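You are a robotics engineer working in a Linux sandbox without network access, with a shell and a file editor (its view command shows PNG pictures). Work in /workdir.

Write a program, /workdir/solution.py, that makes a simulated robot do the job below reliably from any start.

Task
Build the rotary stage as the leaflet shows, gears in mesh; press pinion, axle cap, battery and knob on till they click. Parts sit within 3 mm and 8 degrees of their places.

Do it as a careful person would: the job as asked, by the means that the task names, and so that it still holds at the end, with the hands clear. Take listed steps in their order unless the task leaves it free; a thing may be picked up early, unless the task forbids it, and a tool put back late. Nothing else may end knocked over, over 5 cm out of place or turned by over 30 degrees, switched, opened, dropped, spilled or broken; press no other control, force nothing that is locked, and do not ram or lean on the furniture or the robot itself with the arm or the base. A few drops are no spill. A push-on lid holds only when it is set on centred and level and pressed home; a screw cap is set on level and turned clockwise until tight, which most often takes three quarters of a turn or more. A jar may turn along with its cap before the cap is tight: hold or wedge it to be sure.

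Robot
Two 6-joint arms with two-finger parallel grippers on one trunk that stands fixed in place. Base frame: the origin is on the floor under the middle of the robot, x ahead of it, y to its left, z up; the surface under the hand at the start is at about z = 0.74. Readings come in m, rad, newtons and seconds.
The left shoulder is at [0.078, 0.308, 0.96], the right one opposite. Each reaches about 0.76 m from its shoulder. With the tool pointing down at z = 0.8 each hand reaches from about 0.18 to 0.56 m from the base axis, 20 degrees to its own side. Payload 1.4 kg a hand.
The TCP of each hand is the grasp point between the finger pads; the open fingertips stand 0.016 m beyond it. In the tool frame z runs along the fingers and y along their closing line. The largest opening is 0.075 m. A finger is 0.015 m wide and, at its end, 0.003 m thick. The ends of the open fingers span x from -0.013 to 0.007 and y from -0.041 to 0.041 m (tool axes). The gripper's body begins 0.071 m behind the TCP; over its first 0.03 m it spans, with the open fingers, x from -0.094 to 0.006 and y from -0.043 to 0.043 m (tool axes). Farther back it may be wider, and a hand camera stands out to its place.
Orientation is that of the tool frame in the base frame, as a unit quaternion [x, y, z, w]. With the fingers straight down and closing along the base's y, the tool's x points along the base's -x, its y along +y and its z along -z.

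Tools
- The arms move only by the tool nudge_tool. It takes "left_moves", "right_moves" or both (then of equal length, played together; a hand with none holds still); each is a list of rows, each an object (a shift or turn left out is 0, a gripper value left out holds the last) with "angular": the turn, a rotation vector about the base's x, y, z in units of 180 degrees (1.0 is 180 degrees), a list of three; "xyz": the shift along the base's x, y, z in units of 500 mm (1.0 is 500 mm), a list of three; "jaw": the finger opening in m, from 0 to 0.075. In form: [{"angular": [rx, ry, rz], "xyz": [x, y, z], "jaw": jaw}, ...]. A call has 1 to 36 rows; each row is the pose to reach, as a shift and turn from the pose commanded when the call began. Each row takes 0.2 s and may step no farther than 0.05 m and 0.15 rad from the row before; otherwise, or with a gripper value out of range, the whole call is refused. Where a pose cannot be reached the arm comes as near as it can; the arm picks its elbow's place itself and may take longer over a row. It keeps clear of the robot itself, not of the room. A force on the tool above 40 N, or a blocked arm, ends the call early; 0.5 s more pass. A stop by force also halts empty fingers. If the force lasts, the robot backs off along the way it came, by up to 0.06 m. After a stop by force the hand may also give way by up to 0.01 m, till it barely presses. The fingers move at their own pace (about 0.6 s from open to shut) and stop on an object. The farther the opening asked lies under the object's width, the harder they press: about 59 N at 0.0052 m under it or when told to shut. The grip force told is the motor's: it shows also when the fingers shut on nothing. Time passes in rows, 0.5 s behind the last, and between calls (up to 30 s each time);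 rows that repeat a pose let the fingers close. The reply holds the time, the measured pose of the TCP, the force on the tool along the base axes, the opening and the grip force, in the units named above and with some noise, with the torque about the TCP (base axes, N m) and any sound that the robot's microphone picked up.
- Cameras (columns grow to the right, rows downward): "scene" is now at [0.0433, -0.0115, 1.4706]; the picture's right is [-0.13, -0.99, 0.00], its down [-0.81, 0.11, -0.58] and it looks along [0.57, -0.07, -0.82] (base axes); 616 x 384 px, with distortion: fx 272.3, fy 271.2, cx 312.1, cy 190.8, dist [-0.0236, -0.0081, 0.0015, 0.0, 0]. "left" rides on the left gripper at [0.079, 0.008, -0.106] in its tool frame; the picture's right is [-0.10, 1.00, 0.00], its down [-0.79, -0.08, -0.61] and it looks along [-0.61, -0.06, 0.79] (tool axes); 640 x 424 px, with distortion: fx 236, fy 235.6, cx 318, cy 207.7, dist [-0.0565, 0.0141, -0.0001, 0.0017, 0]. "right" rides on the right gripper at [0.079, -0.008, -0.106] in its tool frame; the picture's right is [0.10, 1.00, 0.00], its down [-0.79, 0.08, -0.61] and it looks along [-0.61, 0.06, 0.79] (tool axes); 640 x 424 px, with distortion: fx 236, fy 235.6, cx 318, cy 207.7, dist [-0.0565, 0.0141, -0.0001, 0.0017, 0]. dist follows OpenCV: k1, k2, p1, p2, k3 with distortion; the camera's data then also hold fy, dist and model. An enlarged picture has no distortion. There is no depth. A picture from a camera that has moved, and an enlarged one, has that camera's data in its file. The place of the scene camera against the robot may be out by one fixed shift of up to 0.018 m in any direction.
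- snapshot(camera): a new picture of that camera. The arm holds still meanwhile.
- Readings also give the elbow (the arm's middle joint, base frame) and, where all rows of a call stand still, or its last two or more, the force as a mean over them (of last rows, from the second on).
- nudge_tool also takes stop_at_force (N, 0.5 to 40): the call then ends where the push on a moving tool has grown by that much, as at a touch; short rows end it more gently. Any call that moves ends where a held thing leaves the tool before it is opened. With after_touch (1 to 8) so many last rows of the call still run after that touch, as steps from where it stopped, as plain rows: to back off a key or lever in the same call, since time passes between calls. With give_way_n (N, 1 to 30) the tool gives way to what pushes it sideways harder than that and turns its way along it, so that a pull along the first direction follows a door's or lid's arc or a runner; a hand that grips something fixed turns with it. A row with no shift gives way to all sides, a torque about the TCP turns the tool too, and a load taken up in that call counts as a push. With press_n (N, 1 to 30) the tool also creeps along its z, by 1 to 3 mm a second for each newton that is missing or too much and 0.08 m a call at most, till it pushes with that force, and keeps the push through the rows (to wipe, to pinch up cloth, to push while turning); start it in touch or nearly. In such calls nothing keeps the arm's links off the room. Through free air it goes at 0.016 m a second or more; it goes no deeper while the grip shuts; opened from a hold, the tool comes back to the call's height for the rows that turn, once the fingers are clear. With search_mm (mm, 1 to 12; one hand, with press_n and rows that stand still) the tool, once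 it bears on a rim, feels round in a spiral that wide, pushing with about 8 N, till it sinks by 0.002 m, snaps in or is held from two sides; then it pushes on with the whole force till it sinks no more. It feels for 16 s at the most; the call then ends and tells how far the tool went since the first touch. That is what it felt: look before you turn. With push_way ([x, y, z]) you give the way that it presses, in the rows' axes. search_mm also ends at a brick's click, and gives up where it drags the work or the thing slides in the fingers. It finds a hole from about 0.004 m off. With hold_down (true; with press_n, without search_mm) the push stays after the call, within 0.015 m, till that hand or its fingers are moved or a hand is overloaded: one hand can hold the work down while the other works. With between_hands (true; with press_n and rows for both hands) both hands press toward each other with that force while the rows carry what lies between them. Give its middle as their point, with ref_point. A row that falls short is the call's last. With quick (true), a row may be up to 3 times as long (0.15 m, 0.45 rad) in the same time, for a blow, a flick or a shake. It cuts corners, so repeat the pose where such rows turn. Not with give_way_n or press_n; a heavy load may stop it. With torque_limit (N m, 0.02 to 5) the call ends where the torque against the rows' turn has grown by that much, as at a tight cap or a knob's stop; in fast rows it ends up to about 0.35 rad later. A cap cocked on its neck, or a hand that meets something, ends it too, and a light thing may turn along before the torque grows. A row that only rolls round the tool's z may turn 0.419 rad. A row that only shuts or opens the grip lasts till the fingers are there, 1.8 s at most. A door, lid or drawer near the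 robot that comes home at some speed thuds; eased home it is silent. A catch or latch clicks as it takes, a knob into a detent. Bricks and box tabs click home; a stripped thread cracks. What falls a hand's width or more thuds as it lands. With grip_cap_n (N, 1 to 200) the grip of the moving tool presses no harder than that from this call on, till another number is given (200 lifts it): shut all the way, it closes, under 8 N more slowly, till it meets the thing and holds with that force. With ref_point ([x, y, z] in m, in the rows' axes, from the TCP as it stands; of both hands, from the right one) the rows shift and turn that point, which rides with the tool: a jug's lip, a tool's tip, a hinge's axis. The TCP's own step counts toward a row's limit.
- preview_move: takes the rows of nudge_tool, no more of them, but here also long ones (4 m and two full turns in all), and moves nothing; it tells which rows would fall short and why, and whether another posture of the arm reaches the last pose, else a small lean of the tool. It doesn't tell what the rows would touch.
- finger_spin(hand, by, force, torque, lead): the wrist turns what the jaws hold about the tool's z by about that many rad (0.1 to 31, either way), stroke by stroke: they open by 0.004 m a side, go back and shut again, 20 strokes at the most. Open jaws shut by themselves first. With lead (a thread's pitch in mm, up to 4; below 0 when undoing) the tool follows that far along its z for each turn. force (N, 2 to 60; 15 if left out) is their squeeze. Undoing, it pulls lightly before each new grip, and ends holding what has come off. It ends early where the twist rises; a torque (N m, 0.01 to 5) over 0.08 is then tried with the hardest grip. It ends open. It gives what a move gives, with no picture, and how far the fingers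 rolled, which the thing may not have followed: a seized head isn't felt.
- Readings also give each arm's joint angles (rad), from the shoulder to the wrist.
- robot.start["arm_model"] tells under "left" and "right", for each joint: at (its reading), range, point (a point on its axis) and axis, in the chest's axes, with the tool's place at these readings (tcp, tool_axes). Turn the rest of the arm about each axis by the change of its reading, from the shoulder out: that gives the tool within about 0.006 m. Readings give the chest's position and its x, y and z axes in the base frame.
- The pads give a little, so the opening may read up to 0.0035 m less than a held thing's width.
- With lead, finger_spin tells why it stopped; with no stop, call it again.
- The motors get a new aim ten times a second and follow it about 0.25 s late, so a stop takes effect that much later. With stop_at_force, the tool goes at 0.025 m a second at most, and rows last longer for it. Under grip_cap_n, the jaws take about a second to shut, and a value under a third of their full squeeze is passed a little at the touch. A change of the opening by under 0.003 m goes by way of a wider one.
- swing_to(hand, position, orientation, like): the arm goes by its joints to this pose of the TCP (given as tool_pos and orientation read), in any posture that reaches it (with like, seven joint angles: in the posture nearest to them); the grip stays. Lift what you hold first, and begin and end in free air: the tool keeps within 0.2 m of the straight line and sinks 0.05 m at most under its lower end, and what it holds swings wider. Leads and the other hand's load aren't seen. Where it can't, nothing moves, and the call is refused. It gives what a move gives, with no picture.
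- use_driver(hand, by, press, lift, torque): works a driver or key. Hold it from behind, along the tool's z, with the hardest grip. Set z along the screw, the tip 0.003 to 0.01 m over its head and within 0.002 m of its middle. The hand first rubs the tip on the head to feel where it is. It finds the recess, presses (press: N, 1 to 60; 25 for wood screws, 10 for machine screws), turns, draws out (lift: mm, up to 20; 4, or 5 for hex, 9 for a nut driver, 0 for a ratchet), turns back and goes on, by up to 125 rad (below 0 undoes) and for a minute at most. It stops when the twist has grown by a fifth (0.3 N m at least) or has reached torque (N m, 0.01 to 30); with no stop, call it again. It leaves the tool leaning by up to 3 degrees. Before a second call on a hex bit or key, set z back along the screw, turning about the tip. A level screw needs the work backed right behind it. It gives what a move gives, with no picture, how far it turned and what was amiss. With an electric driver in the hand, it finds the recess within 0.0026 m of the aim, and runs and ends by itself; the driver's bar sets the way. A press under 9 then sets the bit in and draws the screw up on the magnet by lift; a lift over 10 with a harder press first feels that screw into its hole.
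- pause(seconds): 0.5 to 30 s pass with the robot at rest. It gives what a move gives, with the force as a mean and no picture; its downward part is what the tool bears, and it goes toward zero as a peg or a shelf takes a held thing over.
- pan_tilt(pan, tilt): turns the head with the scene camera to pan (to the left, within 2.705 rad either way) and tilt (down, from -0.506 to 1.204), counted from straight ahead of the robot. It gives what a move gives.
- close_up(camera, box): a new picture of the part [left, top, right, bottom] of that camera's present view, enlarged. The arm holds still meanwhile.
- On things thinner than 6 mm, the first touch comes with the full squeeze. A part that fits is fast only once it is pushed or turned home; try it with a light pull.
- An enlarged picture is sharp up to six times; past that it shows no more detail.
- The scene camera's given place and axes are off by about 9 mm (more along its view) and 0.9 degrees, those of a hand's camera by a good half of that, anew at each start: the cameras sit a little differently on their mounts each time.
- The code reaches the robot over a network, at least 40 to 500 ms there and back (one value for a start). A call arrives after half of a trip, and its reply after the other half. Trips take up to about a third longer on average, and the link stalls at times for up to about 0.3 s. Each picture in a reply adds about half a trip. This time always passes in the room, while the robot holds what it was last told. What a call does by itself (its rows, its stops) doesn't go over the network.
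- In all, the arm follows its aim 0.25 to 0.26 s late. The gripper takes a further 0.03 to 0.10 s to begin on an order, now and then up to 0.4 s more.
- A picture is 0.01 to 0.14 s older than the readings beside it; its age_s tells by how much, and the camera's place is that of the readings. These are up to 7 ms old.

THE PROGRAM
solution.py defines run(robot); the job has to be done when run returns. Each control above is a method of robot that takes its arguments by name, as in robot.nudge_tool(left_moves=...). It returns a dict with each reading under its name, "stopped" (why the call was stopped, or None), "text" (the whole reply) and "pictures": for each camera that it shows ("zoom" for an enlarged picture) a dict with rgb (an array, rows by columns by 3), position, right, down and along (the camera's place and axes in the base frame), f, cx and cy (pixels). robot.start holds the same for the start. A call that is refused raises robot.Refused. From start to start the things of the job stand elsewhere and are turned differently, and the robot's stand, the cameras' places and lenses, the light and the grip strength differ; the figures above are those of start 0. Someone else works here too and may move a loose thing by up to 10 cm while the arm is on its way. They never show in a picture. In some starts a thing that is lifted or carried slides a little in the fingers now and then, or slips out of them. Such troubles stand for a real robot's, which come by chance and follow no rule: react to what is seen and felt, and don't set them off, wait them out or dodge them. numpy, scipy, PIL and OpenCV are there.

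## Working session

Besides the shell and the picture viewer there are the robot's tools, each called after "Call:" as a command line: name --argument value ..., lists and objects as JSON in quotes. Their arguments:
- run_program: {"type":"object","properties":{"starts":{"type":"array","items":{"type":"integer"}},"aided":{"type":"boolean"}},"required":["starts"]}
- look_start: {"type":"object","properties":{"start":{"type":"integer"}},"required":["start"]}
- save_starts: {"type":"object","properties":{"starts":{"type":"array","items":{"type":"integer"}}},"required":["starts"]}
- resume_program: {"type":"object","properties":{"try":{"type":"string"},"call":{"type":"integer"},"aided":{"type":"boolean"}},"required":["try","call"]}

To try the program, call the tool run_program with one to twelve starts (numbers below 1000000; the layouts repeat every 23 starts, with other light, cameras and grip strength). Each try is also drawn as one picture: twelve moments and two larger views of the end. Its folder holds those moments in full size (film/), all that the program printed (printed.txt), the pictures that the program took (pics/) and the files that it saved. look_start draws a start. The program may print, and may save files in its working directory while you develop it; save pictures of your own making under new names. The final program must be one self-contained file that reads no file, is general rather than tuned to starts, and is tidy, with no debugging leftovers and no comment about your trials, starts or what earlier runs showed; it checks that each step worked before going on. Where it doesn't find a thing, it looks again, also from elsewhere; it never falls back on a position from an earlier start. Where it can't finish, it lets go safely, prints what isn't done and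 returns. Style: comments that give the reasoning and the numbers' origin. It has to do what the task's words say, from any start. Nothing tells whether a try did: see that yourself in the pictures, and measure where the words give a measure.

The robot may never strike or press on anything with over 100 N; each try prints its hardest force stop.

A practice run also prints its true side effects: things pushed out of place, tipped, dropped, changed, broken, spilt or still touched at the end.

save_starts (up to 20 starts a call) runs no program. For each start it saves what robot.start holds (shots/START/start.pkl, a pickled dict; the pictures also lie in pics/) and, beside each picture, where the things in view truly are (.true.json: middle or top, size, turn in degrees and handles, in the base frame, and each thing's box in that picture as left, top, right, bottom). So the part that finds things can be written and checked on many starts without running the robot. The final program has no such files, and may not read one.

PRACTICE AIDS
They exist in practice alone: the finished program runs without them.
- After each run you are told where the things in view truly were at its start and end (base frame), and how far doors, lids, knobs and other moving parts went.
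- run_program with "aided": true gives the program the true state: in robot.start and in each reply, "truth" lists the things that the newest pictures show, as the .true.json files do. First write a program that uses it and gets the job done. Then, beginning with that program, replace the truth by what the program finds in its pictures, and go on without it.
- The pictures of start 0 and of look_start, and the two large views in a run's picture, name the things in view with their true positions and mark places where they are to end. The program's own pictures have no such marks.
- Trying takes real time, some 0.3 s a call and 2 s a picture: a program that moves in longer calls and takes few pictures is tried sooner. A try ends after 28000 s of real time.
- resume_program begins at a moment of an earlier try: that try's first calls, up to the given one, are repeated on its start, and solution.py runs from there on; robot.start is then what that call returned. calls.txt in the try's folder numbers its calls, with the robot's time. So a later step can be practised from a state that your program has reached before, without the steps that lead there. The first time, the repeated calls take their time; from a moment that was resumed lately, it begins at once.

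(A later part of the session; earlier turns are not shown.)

```bash
cd /workdir; ls; wc -l src/*.py; cat dev/build.sh; cat dev/tail0.py
```

```text
__pycache__
dev
pics
runs
shots
solution.py
src
src_012
src_023
src_028
start0
   236 src/a_geometry.py
   165 src/b_models.py
   176 src/c_vision.py
   370 src/d_arm.py
   235 src/e_plan.py
   278 src/f_scene.py
   478 src/g_task.py
  1938 total
#!/bin/bash
# usage: build.sh tailfile...   (dev build)
cd /workdir; cat src/*.py dev/tail0.py "$@" > solution.py; python3 -m py_compile solution.py && wc -l solution.py


# ---- development only
import pickle, traceback, time
np.set_printoptions(precision=1, suppress=True, linewidth=200)
NAMES={'roller post':'post','brass bush':'bush','gear motor':'motor','yellow idler gear':'idler','blue drive gear':'gear','stage platter':'platter','red pinion':'pinion','axle cap':'cap','stage battery':'battery','speed knob':'knob'}
DEV=dict(n=0,log=[],truth={},notes=open('notes.txt','w'),W=None,reply=None)
def note(*a):
    if a!=('',): print(f"[{DEV['n']}]",*a,file=DEV['notes'],flush=True)
def extra(r):
    keys=('t:','left_','right_','chest','head pan','left joints','right joints','stops so far','truth')
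    return ' / '.join(l for l in r['text'].split('\n') if l and not l.startswith(keys))[:200]
def true_of(name,at):
    c=[t for t in DEV.get('seen',[]) if NAMES.get(t['name'])==name]
    if c and DEV['W'] is not None:
        return min(c,key=lambda t:np.linalg.norm(carry(DEV['W'],1e3*np.array(t['centre']))-at))
def truth_note(job,part,now):
    t=true_of(part.kind.name,now[:3,3])
    if t:
        p=carry(DEV['W'],1e3*np.array(t['centre']));p[2]=1e3*t['foot_top_z'][0]-752+9*(part.kind.name=='platter')
        note('      truth-est',p-now[:3,3],'tilt',t['tilt'],'yaw',round(wrap(t['yaw']+heading(DEV['W'][:3,0])),1))
def survey_note(job):
    now=[(p.kind.name,p.frame) for p in job.parts if not p.seated];old=DEV.get('old')
    for n,f in now:
        if old is None or min([np.linalg.norm(f[:3,3]-g[:3,3]) for m,g in old if m==n],default=99)>8: note('  survey',n,f[:3,3],'yaw',round(heading(f[:3,0])),'lean',round(lean(f)))
    DEV['old']=now;dump()
class Spy:
    def __init__(s,robot): s.robot=robot;s.start=robot.start;s.Refused=robot.Refused;DEV['log'].append(('start',{},s.slim(robot.start)))
    def slim(s,r): return {k:({c:{a:b for a,b in p.items() if a!='rgb'} for c,p in v.items()} if k=='pictures' else v) for k,v in r.items() if k!='text'}
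    def __getattr__(s,name):
        def call(**k):
            if DEV['n']>DEV.get('cap',800): raise RuntimeError('call cap')
            r=getattr(s.robot,name)(**k);DEV['n']+=1;DEV['log'].append((name,k,s.slim(r)))
            if r.get('pictures') and 'truth' in r: DEV['seen']=r['truth']
            if r.get('heard') or r.get('stopped') or any('out of reach' in key for key in r): note('   !!',name,extra(r))
            return r
        return call
def spy(robot):
    for t in robot.start.get('truth',[]):
        if t['name']=='stage base': DEV['W']=inverse(upright(t['centre'][0]*1e3,t['centre'][1]*1e3,752,t['yaw']))
    return Spy(robot)
_fit=Fit.__init__
def _keep(self,views,solids,prior,weights,pivot,reaches,others=(),begin=None,step=1.5):
    _fit(self,views,solids,prior,weights,pivot,reaches,others,begin,step)
    if hasattr(self,'marks'):
        DEV.setdefault('fits',[]).append(dict(n=getattr(views[0],'n',DEV['n']),frame=self.frame,prior=prior,share=self.share,found=self.found,pts=carry(self.frame,self.marks[:,:3]).astype(np.float32),good=self.good,kind=next((k for k,v in SHAPES.items() if v is solids),'base' if solids[0] is BASE[0] else 'other')))
Fit.__init__=_keep
_view=View.__init__
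def _v(self,p):
    for v in DEV.get('live',[]): DEV['cams'][v.n]=v.camera
    _view(self,p);self.n=DEV['n'];DEV['live']=DEV.get('live',[])[-4:]+[self];DEV.setdefault('cams',{})[self.n]=self.camera
View.__init__=_v
def dump(): pickle.dump(dict(log=DEV['log'],fits=DEV.get('fits',[]),cams={**DEV.get('cams',{}),**{v.n:v.camera for v in DEV.get('live',[])}},W=DEV['W'],plans=DEV.get('plans')),open('log.pkl','wb'))
_run=run
def run(robot):
    try: _run(robot)
    except Exception:
        note(traceback.format_exc());print(traceback.format_exc()[-600:])
    dump()
```

```bash
cd /workdir; cat src/a_geometry.py src/b_models.py
```

```text
import copy
import itertools
import math
import re

import cv2
import numpy as np
from scipy.spatial import ConvexHull
from scipy.spatial.transform import Rotation

# Lengths are in mm and angles in degrees, except where they go to or come from the robot.
# A pose is a 4 x 4 matrix that takes a body's own coordinates to those of its parent frame.

UP = np.array([0.0, 0.0, 1.0])


def pose(shift=(0, 0, 0), turn=None):
    result = np.eye(4)
    result[:3, 3] = shift
    if turn is not None:
        result[:3, :3] = turn
    return result


def spin(vector):
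    """The turn that a rotation vector (degrees) stands for."""
    return cv2.Rodrigues(np.radians(np.asarray(vector, float)))[0]


def spin_of(turn):
    return np.degrees(Rotation.from_matrix(turn[:3, :3]).as_rotvec())


def upright(x, y, z, yaw=0.0):
    return pose((x, y, z), spin((0, 0, yaw)))


def raised(frame, by):
    return pose(UP * by) @ frame


def inverse(frame):
    return pose(-frame[:3, :3].T @ frame[:3, 3], frame[:3, :3].T)


def carry(frame, points):
    return np.asarray(points, float) @ frame[:3, :3].T + frame[:3, 3]


def turned(frame, vector, pivot):
    """The frame after a turn about a point of its parent frame."""
    turn = spin(vector)
    return pose(pivot - turn @ pivot, turn) @ frame


def unit(vectors):
    vectors = np.asarray(vectors, float)
    return vectors / np.maximum(np.linalg.norm(vectors, axis=-1, keepdims=True), 1e-9)


def heading(vector):
    return math.degrees(math.atan2(vector[1], vector[0]))


def toward(angle):
    return np.array([math.cos(math.radians(angle)), math.sin(math.radians(angle)), 0.0])


def wrap(angle, period=360.0):
    return (angle + period / 2) % period - period / 2


def lean(frame):
    """By how many degrees a body's z axis is off its parent's."""
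    return math.degrees(math.acos(np.clip(frame[2, 2], -1, 1)))


def levelling(axis, goal=UP):
    """The shortest turn that lays axis on goal."""
    cross = np.cross(axis, goal)
    return unit(cross) * math.degrees(math.atan2(np.linalg.norm(cross), np.dot(axis, goal)))


def by_score(result):
    return result[0]


def circle(radius, at=(0, 0), corners=48, phase=0.0):
    angles = math.radians(phase) + np.arange(corners) * 2 * np.pi / corners
    return np.asarray(at, float) + radius * np.c_[np.cos(angles), np.sin(angles)]


def oblong(length, width, at=(0, 0), rounding=0.0):
    signs = ((1, 1), (-1, 1), (-1, -1), (1, -1))
    arcs = [circle(rounding, (sx * (length / 2 - rounding), sy * (width / 2 - rounding)), 16, 90 * k)
            [:5 if rounding else 1] for k, (sx, sy) in enumerate(signs)]
    return np.vstack(arcs) + at


def toothed(teeth, flank):
    """A gear's outline with a tooth on the x axis; flank lists (radius, half thickness), root to tip."""
    side = np.array([(math.sqrt(r * r - h * h), h) for r, h in flank])
    tooth = np.vstack([side * (1, -1), side[::-1]])
    return np.vstack([tooth @ spin((0, 0, 360 * k / teeth))[:2, :2].T for k in range(teeth)])


# An edge is sought as a fall in one mix of red, green and blue from inside a face to outside it.
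BRIGHT, DARK, EITHER, UNSEEN = "bright", "dark", "either", None
MIXES = {BRIGHT: (.33, .34, .33), DARK: (-.33, -.34, -.33), EITHER: (.33, .34, .33),
         "red": (.8, -.4, -.4), "orange": (.7, -.1, -.6), "yellow": (.45, .35, -.8),
         "green": (-.6, .9, -.3), "blue": (-.65, -.1, .75)}
MIX_NAMES = list(MIXES)
MIX_WEIGHTS = np.array([MIXES[name] for name in MIX_NAMES], np.float32)


class Solid:
    """An outline with holes, drawn upward from z0 to z1.

    rim, foot, side and crease tell how the edges show: those of the top, the bottom and the wall against
    what lies behind, and that of an end against its own wall. A hole shows only its nearer edge, as
    bore tells; without a bore it is a window, with edges like those outside.
    """

    def __init__(self, outline, z0, z1, holes=(), fillet=0.0, foot_fillet=0.0,
                 rim=BRIGHT, crease=BRIGHT, foot=UNSEEN, side=UNSEEN, bore=BRIGHT):
        self.z0, self.z1, self.fillet, self.foot_fillet = z0, z1, fillet, foot_fillet
        self.shows = dict(rim=rim, crease=crease, foot=foot, side=side, bore=bore)
        loops = [outline] + [hole[::-1] for hole in holes]
        self.count = len(outline)
        self.start = np.vstack(loops)
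        self.run = np.vstack([np.roll(loop, -1, 0) - loop for loop in loops])
        self.normal = unit(np.c_[self.run[:, 1], -self.run[:, 0]])
        self.corners = np.array([(*xy, z) for z in (z0, z1) for xy in outline])
        self.middle = outline.mean(0)
        radii = np.linalg.norm(outline - self.middle, axis=1)
        self.radius, self.round = radii.max(), self.count > 12 and np.ptp(radii) < 1e-6

    def shifted(self, by):
        twin = copy.copy(self)
        twin.start, twin.middle, twin.corners = self.start + by[:2], self.middle + by[:2], self.corners + by
        twin.z0, twin.z1 = self.z0 + by[2], self.z1 + by[2]
        return twin

    def edges(self, eye, step):
        """Rows of (point, direction along the edge, direction out of the face, mix) as seen from eye."""
        lengths = np.linalg.norm(self.run, axis=1)
        ends = np.cumsum(lengths)
        marks = np.arange(step / 2, ends[-1], step)
        k = np.searchsorted(ends, marks)
        flat = self.start[k] + self.run[k] * (1 - (ends[k] - marks) / lengths[k])[:, None]
        zeros = np.zeros(len(k))
        # A circle's edge is taken as smooth, or its corners would seem to tell how it is turned.
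        out = np.c_[np.where((self.round & (k < self.count))[:, None], unit(flat - self.middle), self.normal[k]), zeros]
        along = np.c_[-out[:, 1], out[:, 0], zeros]
        faces = np.einsum("ij,ij->i", eye[:2] - self.start, self.normal) > 0
        outer, facing = (k < self.count) | (not self.shows["bore"]), faces[k]

        # On a face seen at under 8 degrees, holes and print blur into its outline.
        steep = abs(eye[2] - self.z1) > 0.14 * np.maximum(np.linalg.norm(eye[:2] - flat, axis=1), math.hypot(*eye[:2]))
        rows, bulky = [], (k < self.count) & (self.z1 - self.z0 > 1)
        for contour, z, fillet, way in (("rim", self.z1, self.fillet, 1), ("foot", self.z0, self.foot_fillet, -1)):
            # A rounded edge shows where the line of sight grazes it.
            sharp = np.c_[flat, zeros + z]
            core = sharp - fillet * (out + way * UP)
            normal = unit(np.cross(along, core - eye))
            grazed = core + fillet * normal * np.sign(np.einsum("ij,ij->i", normal, out + way * UP))[:, None]
            if (eye[2] - z) * way > 0:
                kinds = [(contour, grazed, out, outer & ~facing & (steep | bulky)),
                         ("crease", sharp, out, outer & facing & steep), ("bore", sharp, out, ~outer & steep)]
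            else:
                kinds = [(contour, grazed, way * UP + 0 * out, outer & facing & (steep | bulky))]
            rows += [np.c_[points, along, outward, zeros + MIX_NAMES.index(self.shows[kind])][chosen]
                     for kind, points, outward, chosen in kinds if self.shows[kind]]
        if self.shows["side"]:
            heights = np.arange(self.z0 + self.foot_fillet + step / 2, self.z1 - self.fillet, step)
            for i in np.flatnonzero(faces[:self.count] != np.roll(faces[:self.count], 1)):
                outward = unit(self.normal[i] + self.normal[(i - 1) % self.count])
                rows += [[[*self.start[i], z, *UP, *outward, 0, MIX_NAMES.index(self.shows["side"])]] for z in heights]
        return np.vstack(rows) if rows else np.zeros((0, 10))

    def covers(self, flat):
        """Which points of the plane lie within the outline and in no hole."""
        rise = flat[:, 1:] - self.start[:, 1]
        crossed = (rise >= 0) != (rise >= self.run[:, 1])
        where = self.start[:, 0] + rise * self.run[:, 0] / np.where(self.run[:, 1] == 0, 1, self.run[:, 1])
        return (crossed & (where > flat[:, :1])).sum(1) % 2 == 1

    def hides(self, points, eye):
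        """Which points this solid hides from eye. The first 0.4 mm don't count: edges lie on solids."""
        rays = eye - points
        rise = np.where(np.abs(rays[:, 2]) < 1e-6, 1e-6, rays[:, 2])
        low, high = (self.z0 - points[:, 2]) / rise, (self.z1 - 0.4 * self.fillet - points[:, 2]) / rise
        enter = np.maximum(np.minimum(low, high), (0.4 + self.fillet + self.foot_fillet) / np.linalg.norm(rays, axis=1))
        leave = np.minimum(np.maximum(low, high), 1)
        a, d = points[:, :2] + enter[:, None] * rays[:, :2], (leave - enter)[:, None] * rays[:, :2]
        nearest = np.clip(np.einsum("ij,ij->i", self.middle - a, d) / (np.einsum("ij,ij->i", d, d) + 1e-9), 0, 1)
        hidden = (enter < leave) & (np.linalg.norm(a + nearest[:, None] * d - self.middle, axis=1) < self.radius)
        if hidden.any():
            a, d = a[hidden], d[hidden]
            gx, gy = self.start[:, 0] - a[:, :1], self.start[:, 1] - a[:, 1:]
            skew = d[:, :1] * self.run[:, 1] - d[:, 1:] * self.run[:, 0] + 1e-12
            on_ray, on_edge = (gx * self.run[:, 1] - gy * self.run[:, 0]) / skew, (gx * d[:, 1:] - gy * d[:, :1]) / skew
            hidden[hidden] = ((on_ray > 0) & (on_ray < 1) & (on_edge >= 0) & (on_edge < 1)).any(1) | self.covers(a)
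        return hidden

    def distance(self, points):
        """How far points are from this solid; 0 within it."""
        gap = points[:, None, :2] - self.start
        share = np.clip(np.einsum("ijk,jk->ij", gap, self.run) / np.einsum("jk,jk->j", self.run, self.run), 0, 1)
        aside = np.linalg.norm(gap - share[..., None] * self.run, axis=2).min(1) * ~self.covers(points[:, :2])
        return np.hypot(aside, np.maximum(0, np.maximum(points[:, 2] - self.z1, self.z0 - points[:, 2])))


class Hull:
    """A convex piece of any shape. It hides what lies within margin of it; only its contour shows."""

    def __init__(self, corners, shows=UNSEEN, margin=0.0):
        self.hull, self.shows, self.margin = ConvexHull(corners), shows, margin

    def edges(self, eye, step):
        hull, rows = self.hull, [np.zeros((0, 10))]
        faces = hull.equations[:, :3] @ eye + hull.equations[:, 3] > 0
        for i, k in zip(*np.nonzero(faces[:, None] & ~faces[hull.neighbors] & bool(self.shows))):
            a, b = hull.points[np.delete(hull.simplices[i], k)]
            marks = np.arange(step / 2, np.linalg.norm(b - a), step)[:, None]
            rest = np.r_[unit(b - a), unit(a - hull.points.mean(0)), MIX_NAMES.index(self.shows)]
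            rows.append(np.c_[a + marks * unit(b - a), rest + 0 * marks])
        return np.vstack(rows)

    def hides(self, points, eye):
        normals, offsets = self.hull.equations[:, :3], self.hull.equations[:, 3] - self.margin
        height, slope = points @ normals.T + offsets, (eye - points) @ normals.T + 1e-9
        crossing = -height / slope
        enter = np.maximum(np.where(slope < 0, crossing, 0).max(1), 0)
        leave = np.minimum(np.where(slope > 0, crossing, 1).min(1), 1)
        return (leave - enter) * np.linalg.norm(eye - points, axis=1) > 0.5


# ---------------------------------------------------------------- the kit and the gripper

# All sizes were measured on the kit. The base's frame lies on the middle of the plate's top, with x to
# the right and y away as the leaflet draws it. A part's frame lies on the middle of its foot.

TABLE = -12.0  # the plate is 10 mm thick and stands on 2 mm feet
SPINDLE, AXLE, DIAL = (0.0, 0.0), (46.94, 27.1), (79.0, -79.0)
MOTOR, BATTERY = (62.53, -2.21), (-28.0, -74.0)
SOCKETS = [tuple(70 * toward(angle)[:2]) for angle in (85, 200, 312)]


def cradle(at, length, width, gap, height, wall=2.88):
    """Two brackets that leave a gap for the fingers in the middle of each long side."""
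    x, y = length / 2, width / 2
    bracket = np.array([(gap / 2, y), (gap / 2, y - wall), (x - wall, y - wall), (x - wall, wall - y),
                        (gap / 2, wall - y), (gap / 2, -y), (x, -y), (x, y)])
    return [Solid(bracket * sign + at, 0, height) for sign in (1, -1)]


def pin(radius, at, z0, z1):
    return Solid(circle(radius, at), z0, z1, fillet=0.5, rim=EITHER, crease=UNSEEN, side=DARK)


BASE = [Solid(oblong(200, 200, rounding=4), -10, 0, fillet=3.5, foot_fillet=3.5, crease=UNSEEN, foot=BRIGHT),
        *[Solid(circle(13.42, at), 0, 10, [circle(10.42, at)]) for at in SOCKETS],
        *cradle(MOTOR, 42.8, 32.8, 16.35, 11), *cradle(BATTERY, 81.9, 27.9, 32.3, 9),
        pin(5, SPINDLE, 0, 35.8), pin(3, AXLE, 23.8, 41.2), pin(3, DIAL, 6, 16.2),
        Solid(circle(6.87, AXLE), 0, 23.8, rim=EITHER, side=DARK),
        Solid(circle(8, DIAL, 6, 30), 0, 6, rim=DARK, crease=EITHER, side=DARK, foot=DARK),
        *[Solid(circle(3.3, at), 0, 1.5, rim=DARK, crease=UNSEEN, foot=DARK)
          for at in ((87, 87), (-87, 87), (-87, -87))]]


def dyed(colour, **others):
    return {"rim": colour, "foot": colour, "side": colour, **others}


def gear(teeth, root, tip, colour, holes=()):
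    flank = [(root + share * (tip - root), half) for share, half in ((0, 2.05), (.5, 1.88), (.78, 1.3), (1, .53))]
    return Solid(toothed(teeth, flank), 0, 9.5, holes, **dyed(colour))


SHAPES = {
    "bush": [Solid(circle(8.95), 0, 23.85, [circle(5.5)], 0.3, 0.3, **dyed("yellow", crease=EITHER, side=EITHER, bore=EITHER))],
    "motor": [Solid(oblong(36, 26, rounding=0.5), 0, 22, (), 0.3, 1.8, **dyed(EITHER, crease=EITHER)),
              Solid(circle(5.8), 22, 24.1, **dyed("yellow", crease=UNSEEN)),
              Solid(circle(2.45), 24.1, 32.7, fillet=0.7, rim=EITHER, crease=UNSEEN, side=EITHER)],
    "pinion": [gear(10, 11.58, 17.4, "red"), Solid(circle(7.27), 9.5, 17.6, fillet=0.5, rim=EITHER)],
    "idler": [gear(12, 14.6, 20.4, "yellow", [circle(3.4)])],
    "cap": [Solid(circle(8), 0, 11.7, fillet=1.3, foot_fillet=0.5, **dyed("green", crease=UNSEEN))],
    "gear": [gear(24, 32.47, 38.4, "blue"), Solid(circle(15.93), 9.5, 23.4, [circle(8.5)], rim=EITHER)],
    "post": [Solid(circle(10), 0, 42.8, (), 1.7, 1.7, **dyed(DARK, crease=UNSEEN)),
             Solid(circle(5.5), 42.8, 47.5, rim=UNSEEN, crease=UNSEEN)],  # its ball mirrors the room
    "battery": [Solid(oblong(75, 20.8), 0, 23.6, **dyed(DARK, crease=EITHER))],
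    "knob": [Solid(circle(10.25), 0, 11, **dyed("orange", rim=UNSEEN, crease=UNSEEN)),
             Solid(circle(9.8), 11, 17, fillet=1.5, **dyed("orange", crease=UNSEEN, foot=UNSEEN))],
    "platter": [Solid(circle(85, corners=96), 0, 7.9, [oblong(27.9, 34.2, (x, 0), 4) for x in (31, -31)],
                      **dyed(DARK, crease=UNSEEN, bore=UNSEEN)),
                *[Solid(oblong(9.4, 1.8, (77.9, 0)) @ spin(UP * angle)[:2, :2], 7.9, 8) for angle in range(0, 360, 30)]],
}


UPRIGHT, ACROSS, ON_SIDE, ON_END, INVERTED = (0, 0, 0), (0, 0, 90), (90, 0, 0), (0, 90, 0), (180, 0, 0)


def patch(length, width, z):
    """Points all over an oblong about the z axis."""
    return np.array(list(itertools.product(np.linspace(-length, length, 25) / 2, np.linspace(-width, width, 11) / 2, [z])))


class Kind:
    """What there is to know about one kind of part.

    paint: the colour by which it is sought; the grey motor is sought by its brass collar.
    period: the turn after which it looks the same (0 if it is round).
    grips: (the turn that takes the y axis to the pads' closing line, the width between the pads).
    holds: (the fingertips' height over its foot, how far they reach past its axis when leaning most).
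    entry: how far above its seat it first meets its counterpart.
    topples: the turns to the other postures in which it can rest, but for those as good as upright.
    mark: where a label or a bore tells one face from the opposite one.
    catches: heights at which shut fingers can push it along without tipping it, 2 mm under an edge.
    """

    def __init__(self, name, paint, period, grips, holds, entry, topples=(), mark=None, catches=(), clicks=False):
        self.name, self.paint, self.period, self.grips, self.holds = name, paint, period, grips, holds
        self.entry, self.mark, self.catches, self.clicks = entry, mark, catches, clicks
        self.solids = SHAPES[name]
        self.painted = {"motor": self.solids[1:2], "platter": self.solids[:1]}.get(name, self.solids)
        self.corners = np.vstack([solid.corners for solid in self.solids])
        self.height = max(solid.z1 for solid in self.solids)
        self.middle = UP * self.solids[0].z1 / 2
        self.size = max(self.solids[0].radius, self.height / 2)
        self.rests = [pose(turn=spin(turn)) @ pose(-self.middle) for turn in [UPRIGHT, *topples]]
        self.rests = [pose(-UP * carry(rest, self.corners)[:, 2].min()) @ rest for rest in self.rests]

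    def in_shade(self):
        """The same kind where it catches the light and so may be lighter than the shadow beside it."""
        twin = copy.deepcopy(self)
        for solid in twin.solids:
            solid.shows = {edge: EITHER if shows == DARK else shows for edge, shows in solid.shows.items()}
        return twin

    def yaws(self, rest, step):
        """The turns, some step apart, in which a posture looks different."""
        period = self.period if abs(rest[2, 2]) > 0.9 else 360
        return np.arange(0, period, min(step, period / 6)) if period else [0]


KINDS = {kind.name: kind for kind in (
    Kind("bush", "yellow", 0, [(UPRIGHT, 18)], [(9, 0), (13, 0)], 35.8, [ON_END], catches=[8]),
    Kind("motor", "yellow", 180, [(UPRIGHT, 26), (ACROSS, 36)], [(14, 7)], 11, [ON_SIDE, ON_END], catches=[20]),
    Kind("pinion", "red", 36, [(ACROSS, 34.8)], [(2, 2), (4, 2)], 9, [ON_END, INVERTED], catches=[7.5, 15.6], clicks=True),
    Kind("idler", "yellow", 30, [(UPRIGHT, 40.8)], [(2, 2), (4, 2)], 17.4, [ON_END], catches=[7.5]),
    Kind("cap", "green", 0, [(UPRIGHT, 16)], [(3, 0)], 7.2, [ON_END, INVERTED], patch(9, 9, 0), [9.7], clicks=True),
    Kind("gear", "blue", 15, [(UPRIGHT, 32)], [(13, 0)], 11.8, catches=[21.4]),
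    Kind("post", DARK, 0, [(UPRIGHT, 20)], [(18, 0), (24, 0), (29, 0)], 10, [ON_END]),
    Kind("battery", DARK, 180, [(UPRIGHT, 21), (ON_SIDE, 23.6)], [(13, 7)], 9, [ON_SIDE, ON_END, INVERTED],
         patch(40, 13, 23.6), [21.6], clicks=True),
    Kind("knob", "orange", 0, [(UPRIGHT, 21)], [(4, 0)], 10.2, [ON_END, INVERTED], patch(9, 9, 0), [8, 15], clicks=True),
    Kind("platter", DARK, 180, [(ACROSS, 34.2)], [(0.5, 7), (2.5, -1)], 8.4))}

# The leaflet's steps in their order, each part with its seat. The gears' turns are the leaflet's, in
# which they mesh.
STEPS = [("bush", upright(*SPINDLE, 0)), ("motor", upright(*MOTOR, 0)), ("pinion", upright(*MOTOR, 24, 7.2)),
         ("idler", upright(*AXLE, 23.8, 15)), ("cap", upright(*AXLE, 34)), ("gear", upright(*SPINDLE, 24)),
         *[("post", upright(*at, 0)) for at in SOCKETS],
         ("battery", upright(*BATTERY, 0)), ("knob", upright(*DIAL, 6)), ("platter", upright(*SPINDLE, 48))]
BLOCK, HUB = 20.0, 9.0  # the heights of the block on which the platter is laid out, and of its hub, sunk in that


class Part:
    def __init__(self, kind, frame):
        self.kind, self.frame, self.seated = kind, frame, False

    @property
    def middle(self):
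        return carry(self.frame, self.kind.middle)

    @property
    def landmarks(self):
        """Its round pieces in the base's frame. However it turns on its seat, they stay where they are."""
        return [solid.shifted(self.frame[:3, 3]) for solid in self.kind.solids if solid.round and self.seated]

    @property
    def top(self):
        return carry(self.frame, self.kind.corners)[:, 2].max()


# A finger's cross-sections at its tip, knee and root; y counts from the face of the pad.
FINGER = np.array([[(3.4, 0, 15.8), (4, 2.6, 15.8), (-6.5, 1.9, 15.8), (-6.5, 0, 15.8)],
                   [(10.1, 0, -11.3), (4.6, 6.9, -11.3), (-28.8, 6, -11.9), (-28.8, 0, -11.9)],
                   [(6, 0, -58), (5.3, 24.7, -58), (-60, 28, -50), (-60, 0, -46)]])


def fingers(opening, shows=UNSEEN, margin=0.0):
    """Both fingers in the tool's frame, each as two wedges."""
    return [Hull((np.vstack(FINGER[k:k + 2]) + (0, opening / 2, 0)) * (1, side, 1), shows, margin)
            for side in (1, -1) for k in (0, 1)]


# Fingers, gripper, camera and wrist, generously, as they hide things from the head.
ARM_END = [*fingers(34, margin=4), Hull(np.array(list(itertools.product((-105, 20), (-60, 60), (-230, -55))), float)),
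           Hull(np.array(list(itertools.product((0, 105), (-30, 30), (-135, -80))), float))]
```

```bash
cd /workdir; cat src/c_vision.py
```

```text
# ---------------------------------------------------------------- fitting shapes to pictures

class View:
    """An enlarged picture, which is a plain pinhole picture."""

    def __init__(self, picture):
        self.rgb = picture["rgb"].astype(np.float32)
        self.size = np.array(self.rgb.shape[1::-1])
        self.f, self.centre = picture["f"], np.array([picture["cx"], picture["cy"]])
        self.camera = camera_pose(picture)
        self.blind, self.height_doubt = [], 2.5  # what rides with the camera; how sure its height is (mm)

    def pixels(self, points):
        return self.centre + self.f * points[..., :2] / np.maximum(points[..., 2:], 1.0)

    def rays(self, pixels):
        flat = (np.asarray(pixels, float) - self.centre) / self.f
        return np.concatenate([flat, np.ones(flat.shape[:-1] + (1,))], -1)

    def at_height(self, point, height):
        """The point at that height which is in line with the camera and the point given."""
        ray = unit(point - self.camera[:3, 3])
        return self.camera[:3, 3] + ray * (height - self.camera[2, 3]) / min(ray[2], -0.05)

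    def likeliest(self, point, guess, spreads):
        """Of the points in line with the camera and the one given, that nearest to a guess with these spreads."""
        ray = (point - self.camera[:3, 3]) / spreads
        return self.camera[:3, 3] + ray * spreads * (ray @ ((guess - self.camera[:3, 3]) / spreads)) / (ray @ ray)

    def holds(self, pixels, border):
        return np.all((pixels >= border) & (pixels <= self.size - 1 - border), -1)

    def colours(self, pixels, blur=0.0):
        image = cv2.GaussianBlur(self.rgb, (0, 0), blur) if blur > 0.4 else self.rgb
        pixels = pixels.astype(np.float32)
        return cv2.remap(image, pixels[..., 0], pixels[..., 1], cv2.INTER_LINEAR, borderMode=cv2.BORDER_REPLICATE)


def camera_pose(picture):
    left, _, right = np.linalg.svd(np.array([picture["right"], picture["down"], picture["along"]]).T)
    return pose(1000 * np.array(picture["position"]), left @ right)


def hidden(points, others):
    """Which points (camera frame) lie behind one of the others, given as (solids, pose) pairs."""
    result = np.zeros(len(points), bool)
    for solids, frame in others:
        back = inverse(frame)
        local = carry(back, points)
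        for solid in solids:
            result |= solid.hides(local, back[:3, 3])
    return result


class Edges:
    """The points of a body's edges that a view should show, with their normals in the picture."""

    def __init__(self, view, solids, frame, others=(), step=2.0, border=4):
        rows = np.vstack([solid.edges(inverse(frame)[:3, 3], step) for solid in solids])
        points = carry(frame, rows[:, :3])
        pixels = view.pixels(points)
        along = view.pixels(points + 0.1 * rows[:, 3:6] @ frame[:3, :3].T) - pixels
        out = view.pixels(points + 0.1 * rows[:, 6:9] @ frame[:3, :3].T) - pixels
        normals = unit(along[:, ::-1] * (1, -1))
        normals *= np.where(np.einsum("ij,ij->i", normals, out) < 0, -1, 1)[:, None]
        # An edge seen nearly end on has no clear direction in the picture.
        keep = (points[:, 2] > 20) & view.holds(pixels, border)
        keep &= np.linalg.norm(along, axis=1) * points[:, 2] / view.f > 0.025
        keep[keep] = ~hidden(points[keep], [(solids, frame), *others])
        self.view, self.keep, self.points, self.depths = view, keep, rows[keep, :3], points[keep, 2]
        self.pixels, self.normals, self.mix = pixels[keep], normals[keep], rows[keep, 9].astype(int)

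    def falls(self, pixels, blur):
        """How much each edge's mix falls across it at these pixels (edges x places x 2)."""
        across = self.normals[:, None] * max(1.0, blur)
        change = self.view.colours(pixels - across, blur) - self.view.colours(pixels + across, blur)
        fall = np.einsum("ijk,ik->ij", change, MIX_WEIGHTS[self.mix])
        return np.where((self.mix == MIX_NAMES.index(EITHER))[:, None], np.abs(fall), fall)

    def seek(self, reach):
        """Finds the best edge within reach (pixels) of each point: its offset, and its worth from 0 to 1."""
        stride = max(0.5, reach / 10)
        offsets = np.arange(-math.ceil(reach / stride) - 1, math.ceil(reach / stride) + 2) * stride
        fall = self.falls(self.pixels[:, None] + offsets[:, None] * self.normals[:, None], max(0.8, stride))
        mid = fall[:, 1:-1]
        peaks = (mid >= fall[:, :-2]) & (mid > fall[:, 2:]) & (mid > FAINTEST)
        merit = peaks * np.sqrt(np.clip(mid, 0, 60)) * np.exp(-0.5 * (offsets[1:-1] / (0.6 * reach)) ** 2)
        row, best = np.arange(len(fall)), merit.argmax(1) + 1
        before, top, after = fall[row, best - 1], fall[row, best], fall[row, best + 1]
        offset = offsets[best] + stride * np.clip(0.5 * (after - before) / np.maximum(2 * top - before - after, 1e-3), -1, 1)
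        return offset, (merit.max(1) > 0) * np.clip(top / CLEAR, 0, 1)


FAINTEST, CLEAR = 2.5, 14.0  # grey levels across an edge: just above the grain, and beyond doubt


def doubt(shift, turn, axes=np.eye(3)):
    """The weights of a prior pose from its spreads (mm, degrees), each one number or three along axes."""
    weights = np.zeros((6, 6))
    weights[:3, :3] = axes @ np.diag(np.ones(3) / np.square(turn)) @ axes.T
    weights[3:, 3:] = axes @ np.diag(np.ones(3) / np.square(shift)) @ axes.T
    return weights


class Fit:
    """The pose in the camera's frame at which a body's edges lie on those of one or more views.

    The prior pose counts with the weights given, for turns about pivot. Each round seeks edges within
    a smaller reach (mm across the line of sight). Afterward, share tells how much of the outline
    was found where it should be, found how many mm of edge that is, and spread how sure the pose is.
    """

    def __init__(self, views, solids, prior, weights, pivot, reaches, others=(), begin=None, step=1.5):
        self.frame = prior if begin is None else begin
        self.share, self.found, self.spread = 0.0, 0.0, np.linalg.inv(weights)
        for reach in reaches:
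            marks = [self.gather(view, solids, others, step * max(1.0, reach / 2), reach) for view in views]
            marks = np.vstack(marks)
            if len(marks) < 6:
                self.share = self.found = 0.0
                return
            for narrow in (1.0, 0.7, 0.5, 0.35, 0.35):
                miss = self.improve(marks, prior, weights, pivot, narrow)
            good = (marks[:, 6] > 0.25) & (np.abs(miss) < np.maximum(0.3 * marks[:, 8], 2 * marks[:, 7]))
            self.share, self.found = good.mean(), good.sum() * step * max(1.0, reach / 2)
            self.marks, self.good = marks, good

    def gather(self, view, solids, others, step, reach):
        """Rows of (point, normal, place of the edge found, worth, noise, reach), as tangents of angles."""
        edges = Edges(view, solids, self.frame, others, step)
        if not len(edges.points):
            return np.zeros((0, 9))
        pixels = max(2.0, reach * view.f / np.median(edges.depths))
        offset, worth = edges.seek(pixels)
        place = np.einsum("ij,ij->i", edges.normals, edges.pixels - view.centre) + offset
        # Neighbouring points share their errors, so noise is per 4 mm of edge: 0.3 pixels and 0.06 mm.
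        noise = np.hypot(np.hypot(0.3, 0.04 * pixels) / view.f, 0.06 / edges.depths)
        return np.c_[edges.points, edges.normals, place / view.f, worth, noise * max(1.0, 4 / step) ** 0.5,
                     np.full(len(place), pixels / view.f)]

    def improve(self, marks, prior, weights, pivot, narrow):
        """One Gauss-Newton step, with Tukey's weights against edges of other things."""
        points, normals = carry(self.frame, marks[:, :3]), marks[:, 3:5]
        centre = carry(self.frame @ inverse(prior), pivot)
        place = np.einsum("ij,ij->i", normals, points[:, :2] / points[:, 2:])
        miss = marks[:, 5] - place
        slope = np.c_[normals, -place] / points[:, 2:]
        jacobian = np.c_[np.radians(np.cross(points - centre, slope)), slope]
        limit = np.maximum(1.5 * narrow * marks[:, 8], 2 * marks[:, 7])
        weight = marks[:, 6] * np.clip(1 - (miss / limit) ** 2, 0, 1) ** 2 / marks[:, 7] ** 2
        off = np.r_[spin_of(self.frame[:3, :3] @ prior[:3, :3].T), centre - pivot]
        self.spread = np.linalg.inv(jacobian.T @ (weight[:, None] * jacobian) + weights)
        change = self.spread @ (jacobian.T @ (weight * miss) - weights @ off)
        self.frame = pose(change[3:]) @ turned(self.frame, change[:3], centre)
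        return miss


def sweep(view, solids, frames, reach, others=(), step=3.0, keep=1):
    """Slides trial poses over the picture by up to reach (mm). Gives the best as (pose slid, trial pose)."""
    results = []
    for frame in frames:
        edges = Edges(view, solids, frame, others, step)
        if len(edges.points) < 6:
            continue
        depth = np.median(edges.depths)
        stride = max(1.0, reach * view.f / depth / 12)
        grid = np.arange(-12, 13) * stride
        shifts = np.stack(np.meshgrid(grid, grid), -1).reshape(-1, 2)
        score = np.tanh(edges.falls(edges.pixels[:, None] + shifts, 0.7 * stride) / (1.5 * CLEAR)).mean(0)
        best = score.argmax()
        middle = edges.pixels.mean(0)
        ray, moved = view.rays(middle), view.rays(middle + shifts[best])
        results.append((score[best], pose(depth * (moved - ray)) @ frame, frame))
    return [result[1:] for result in sorted(results, key=lambda result: -result[0])[:keep]]
```

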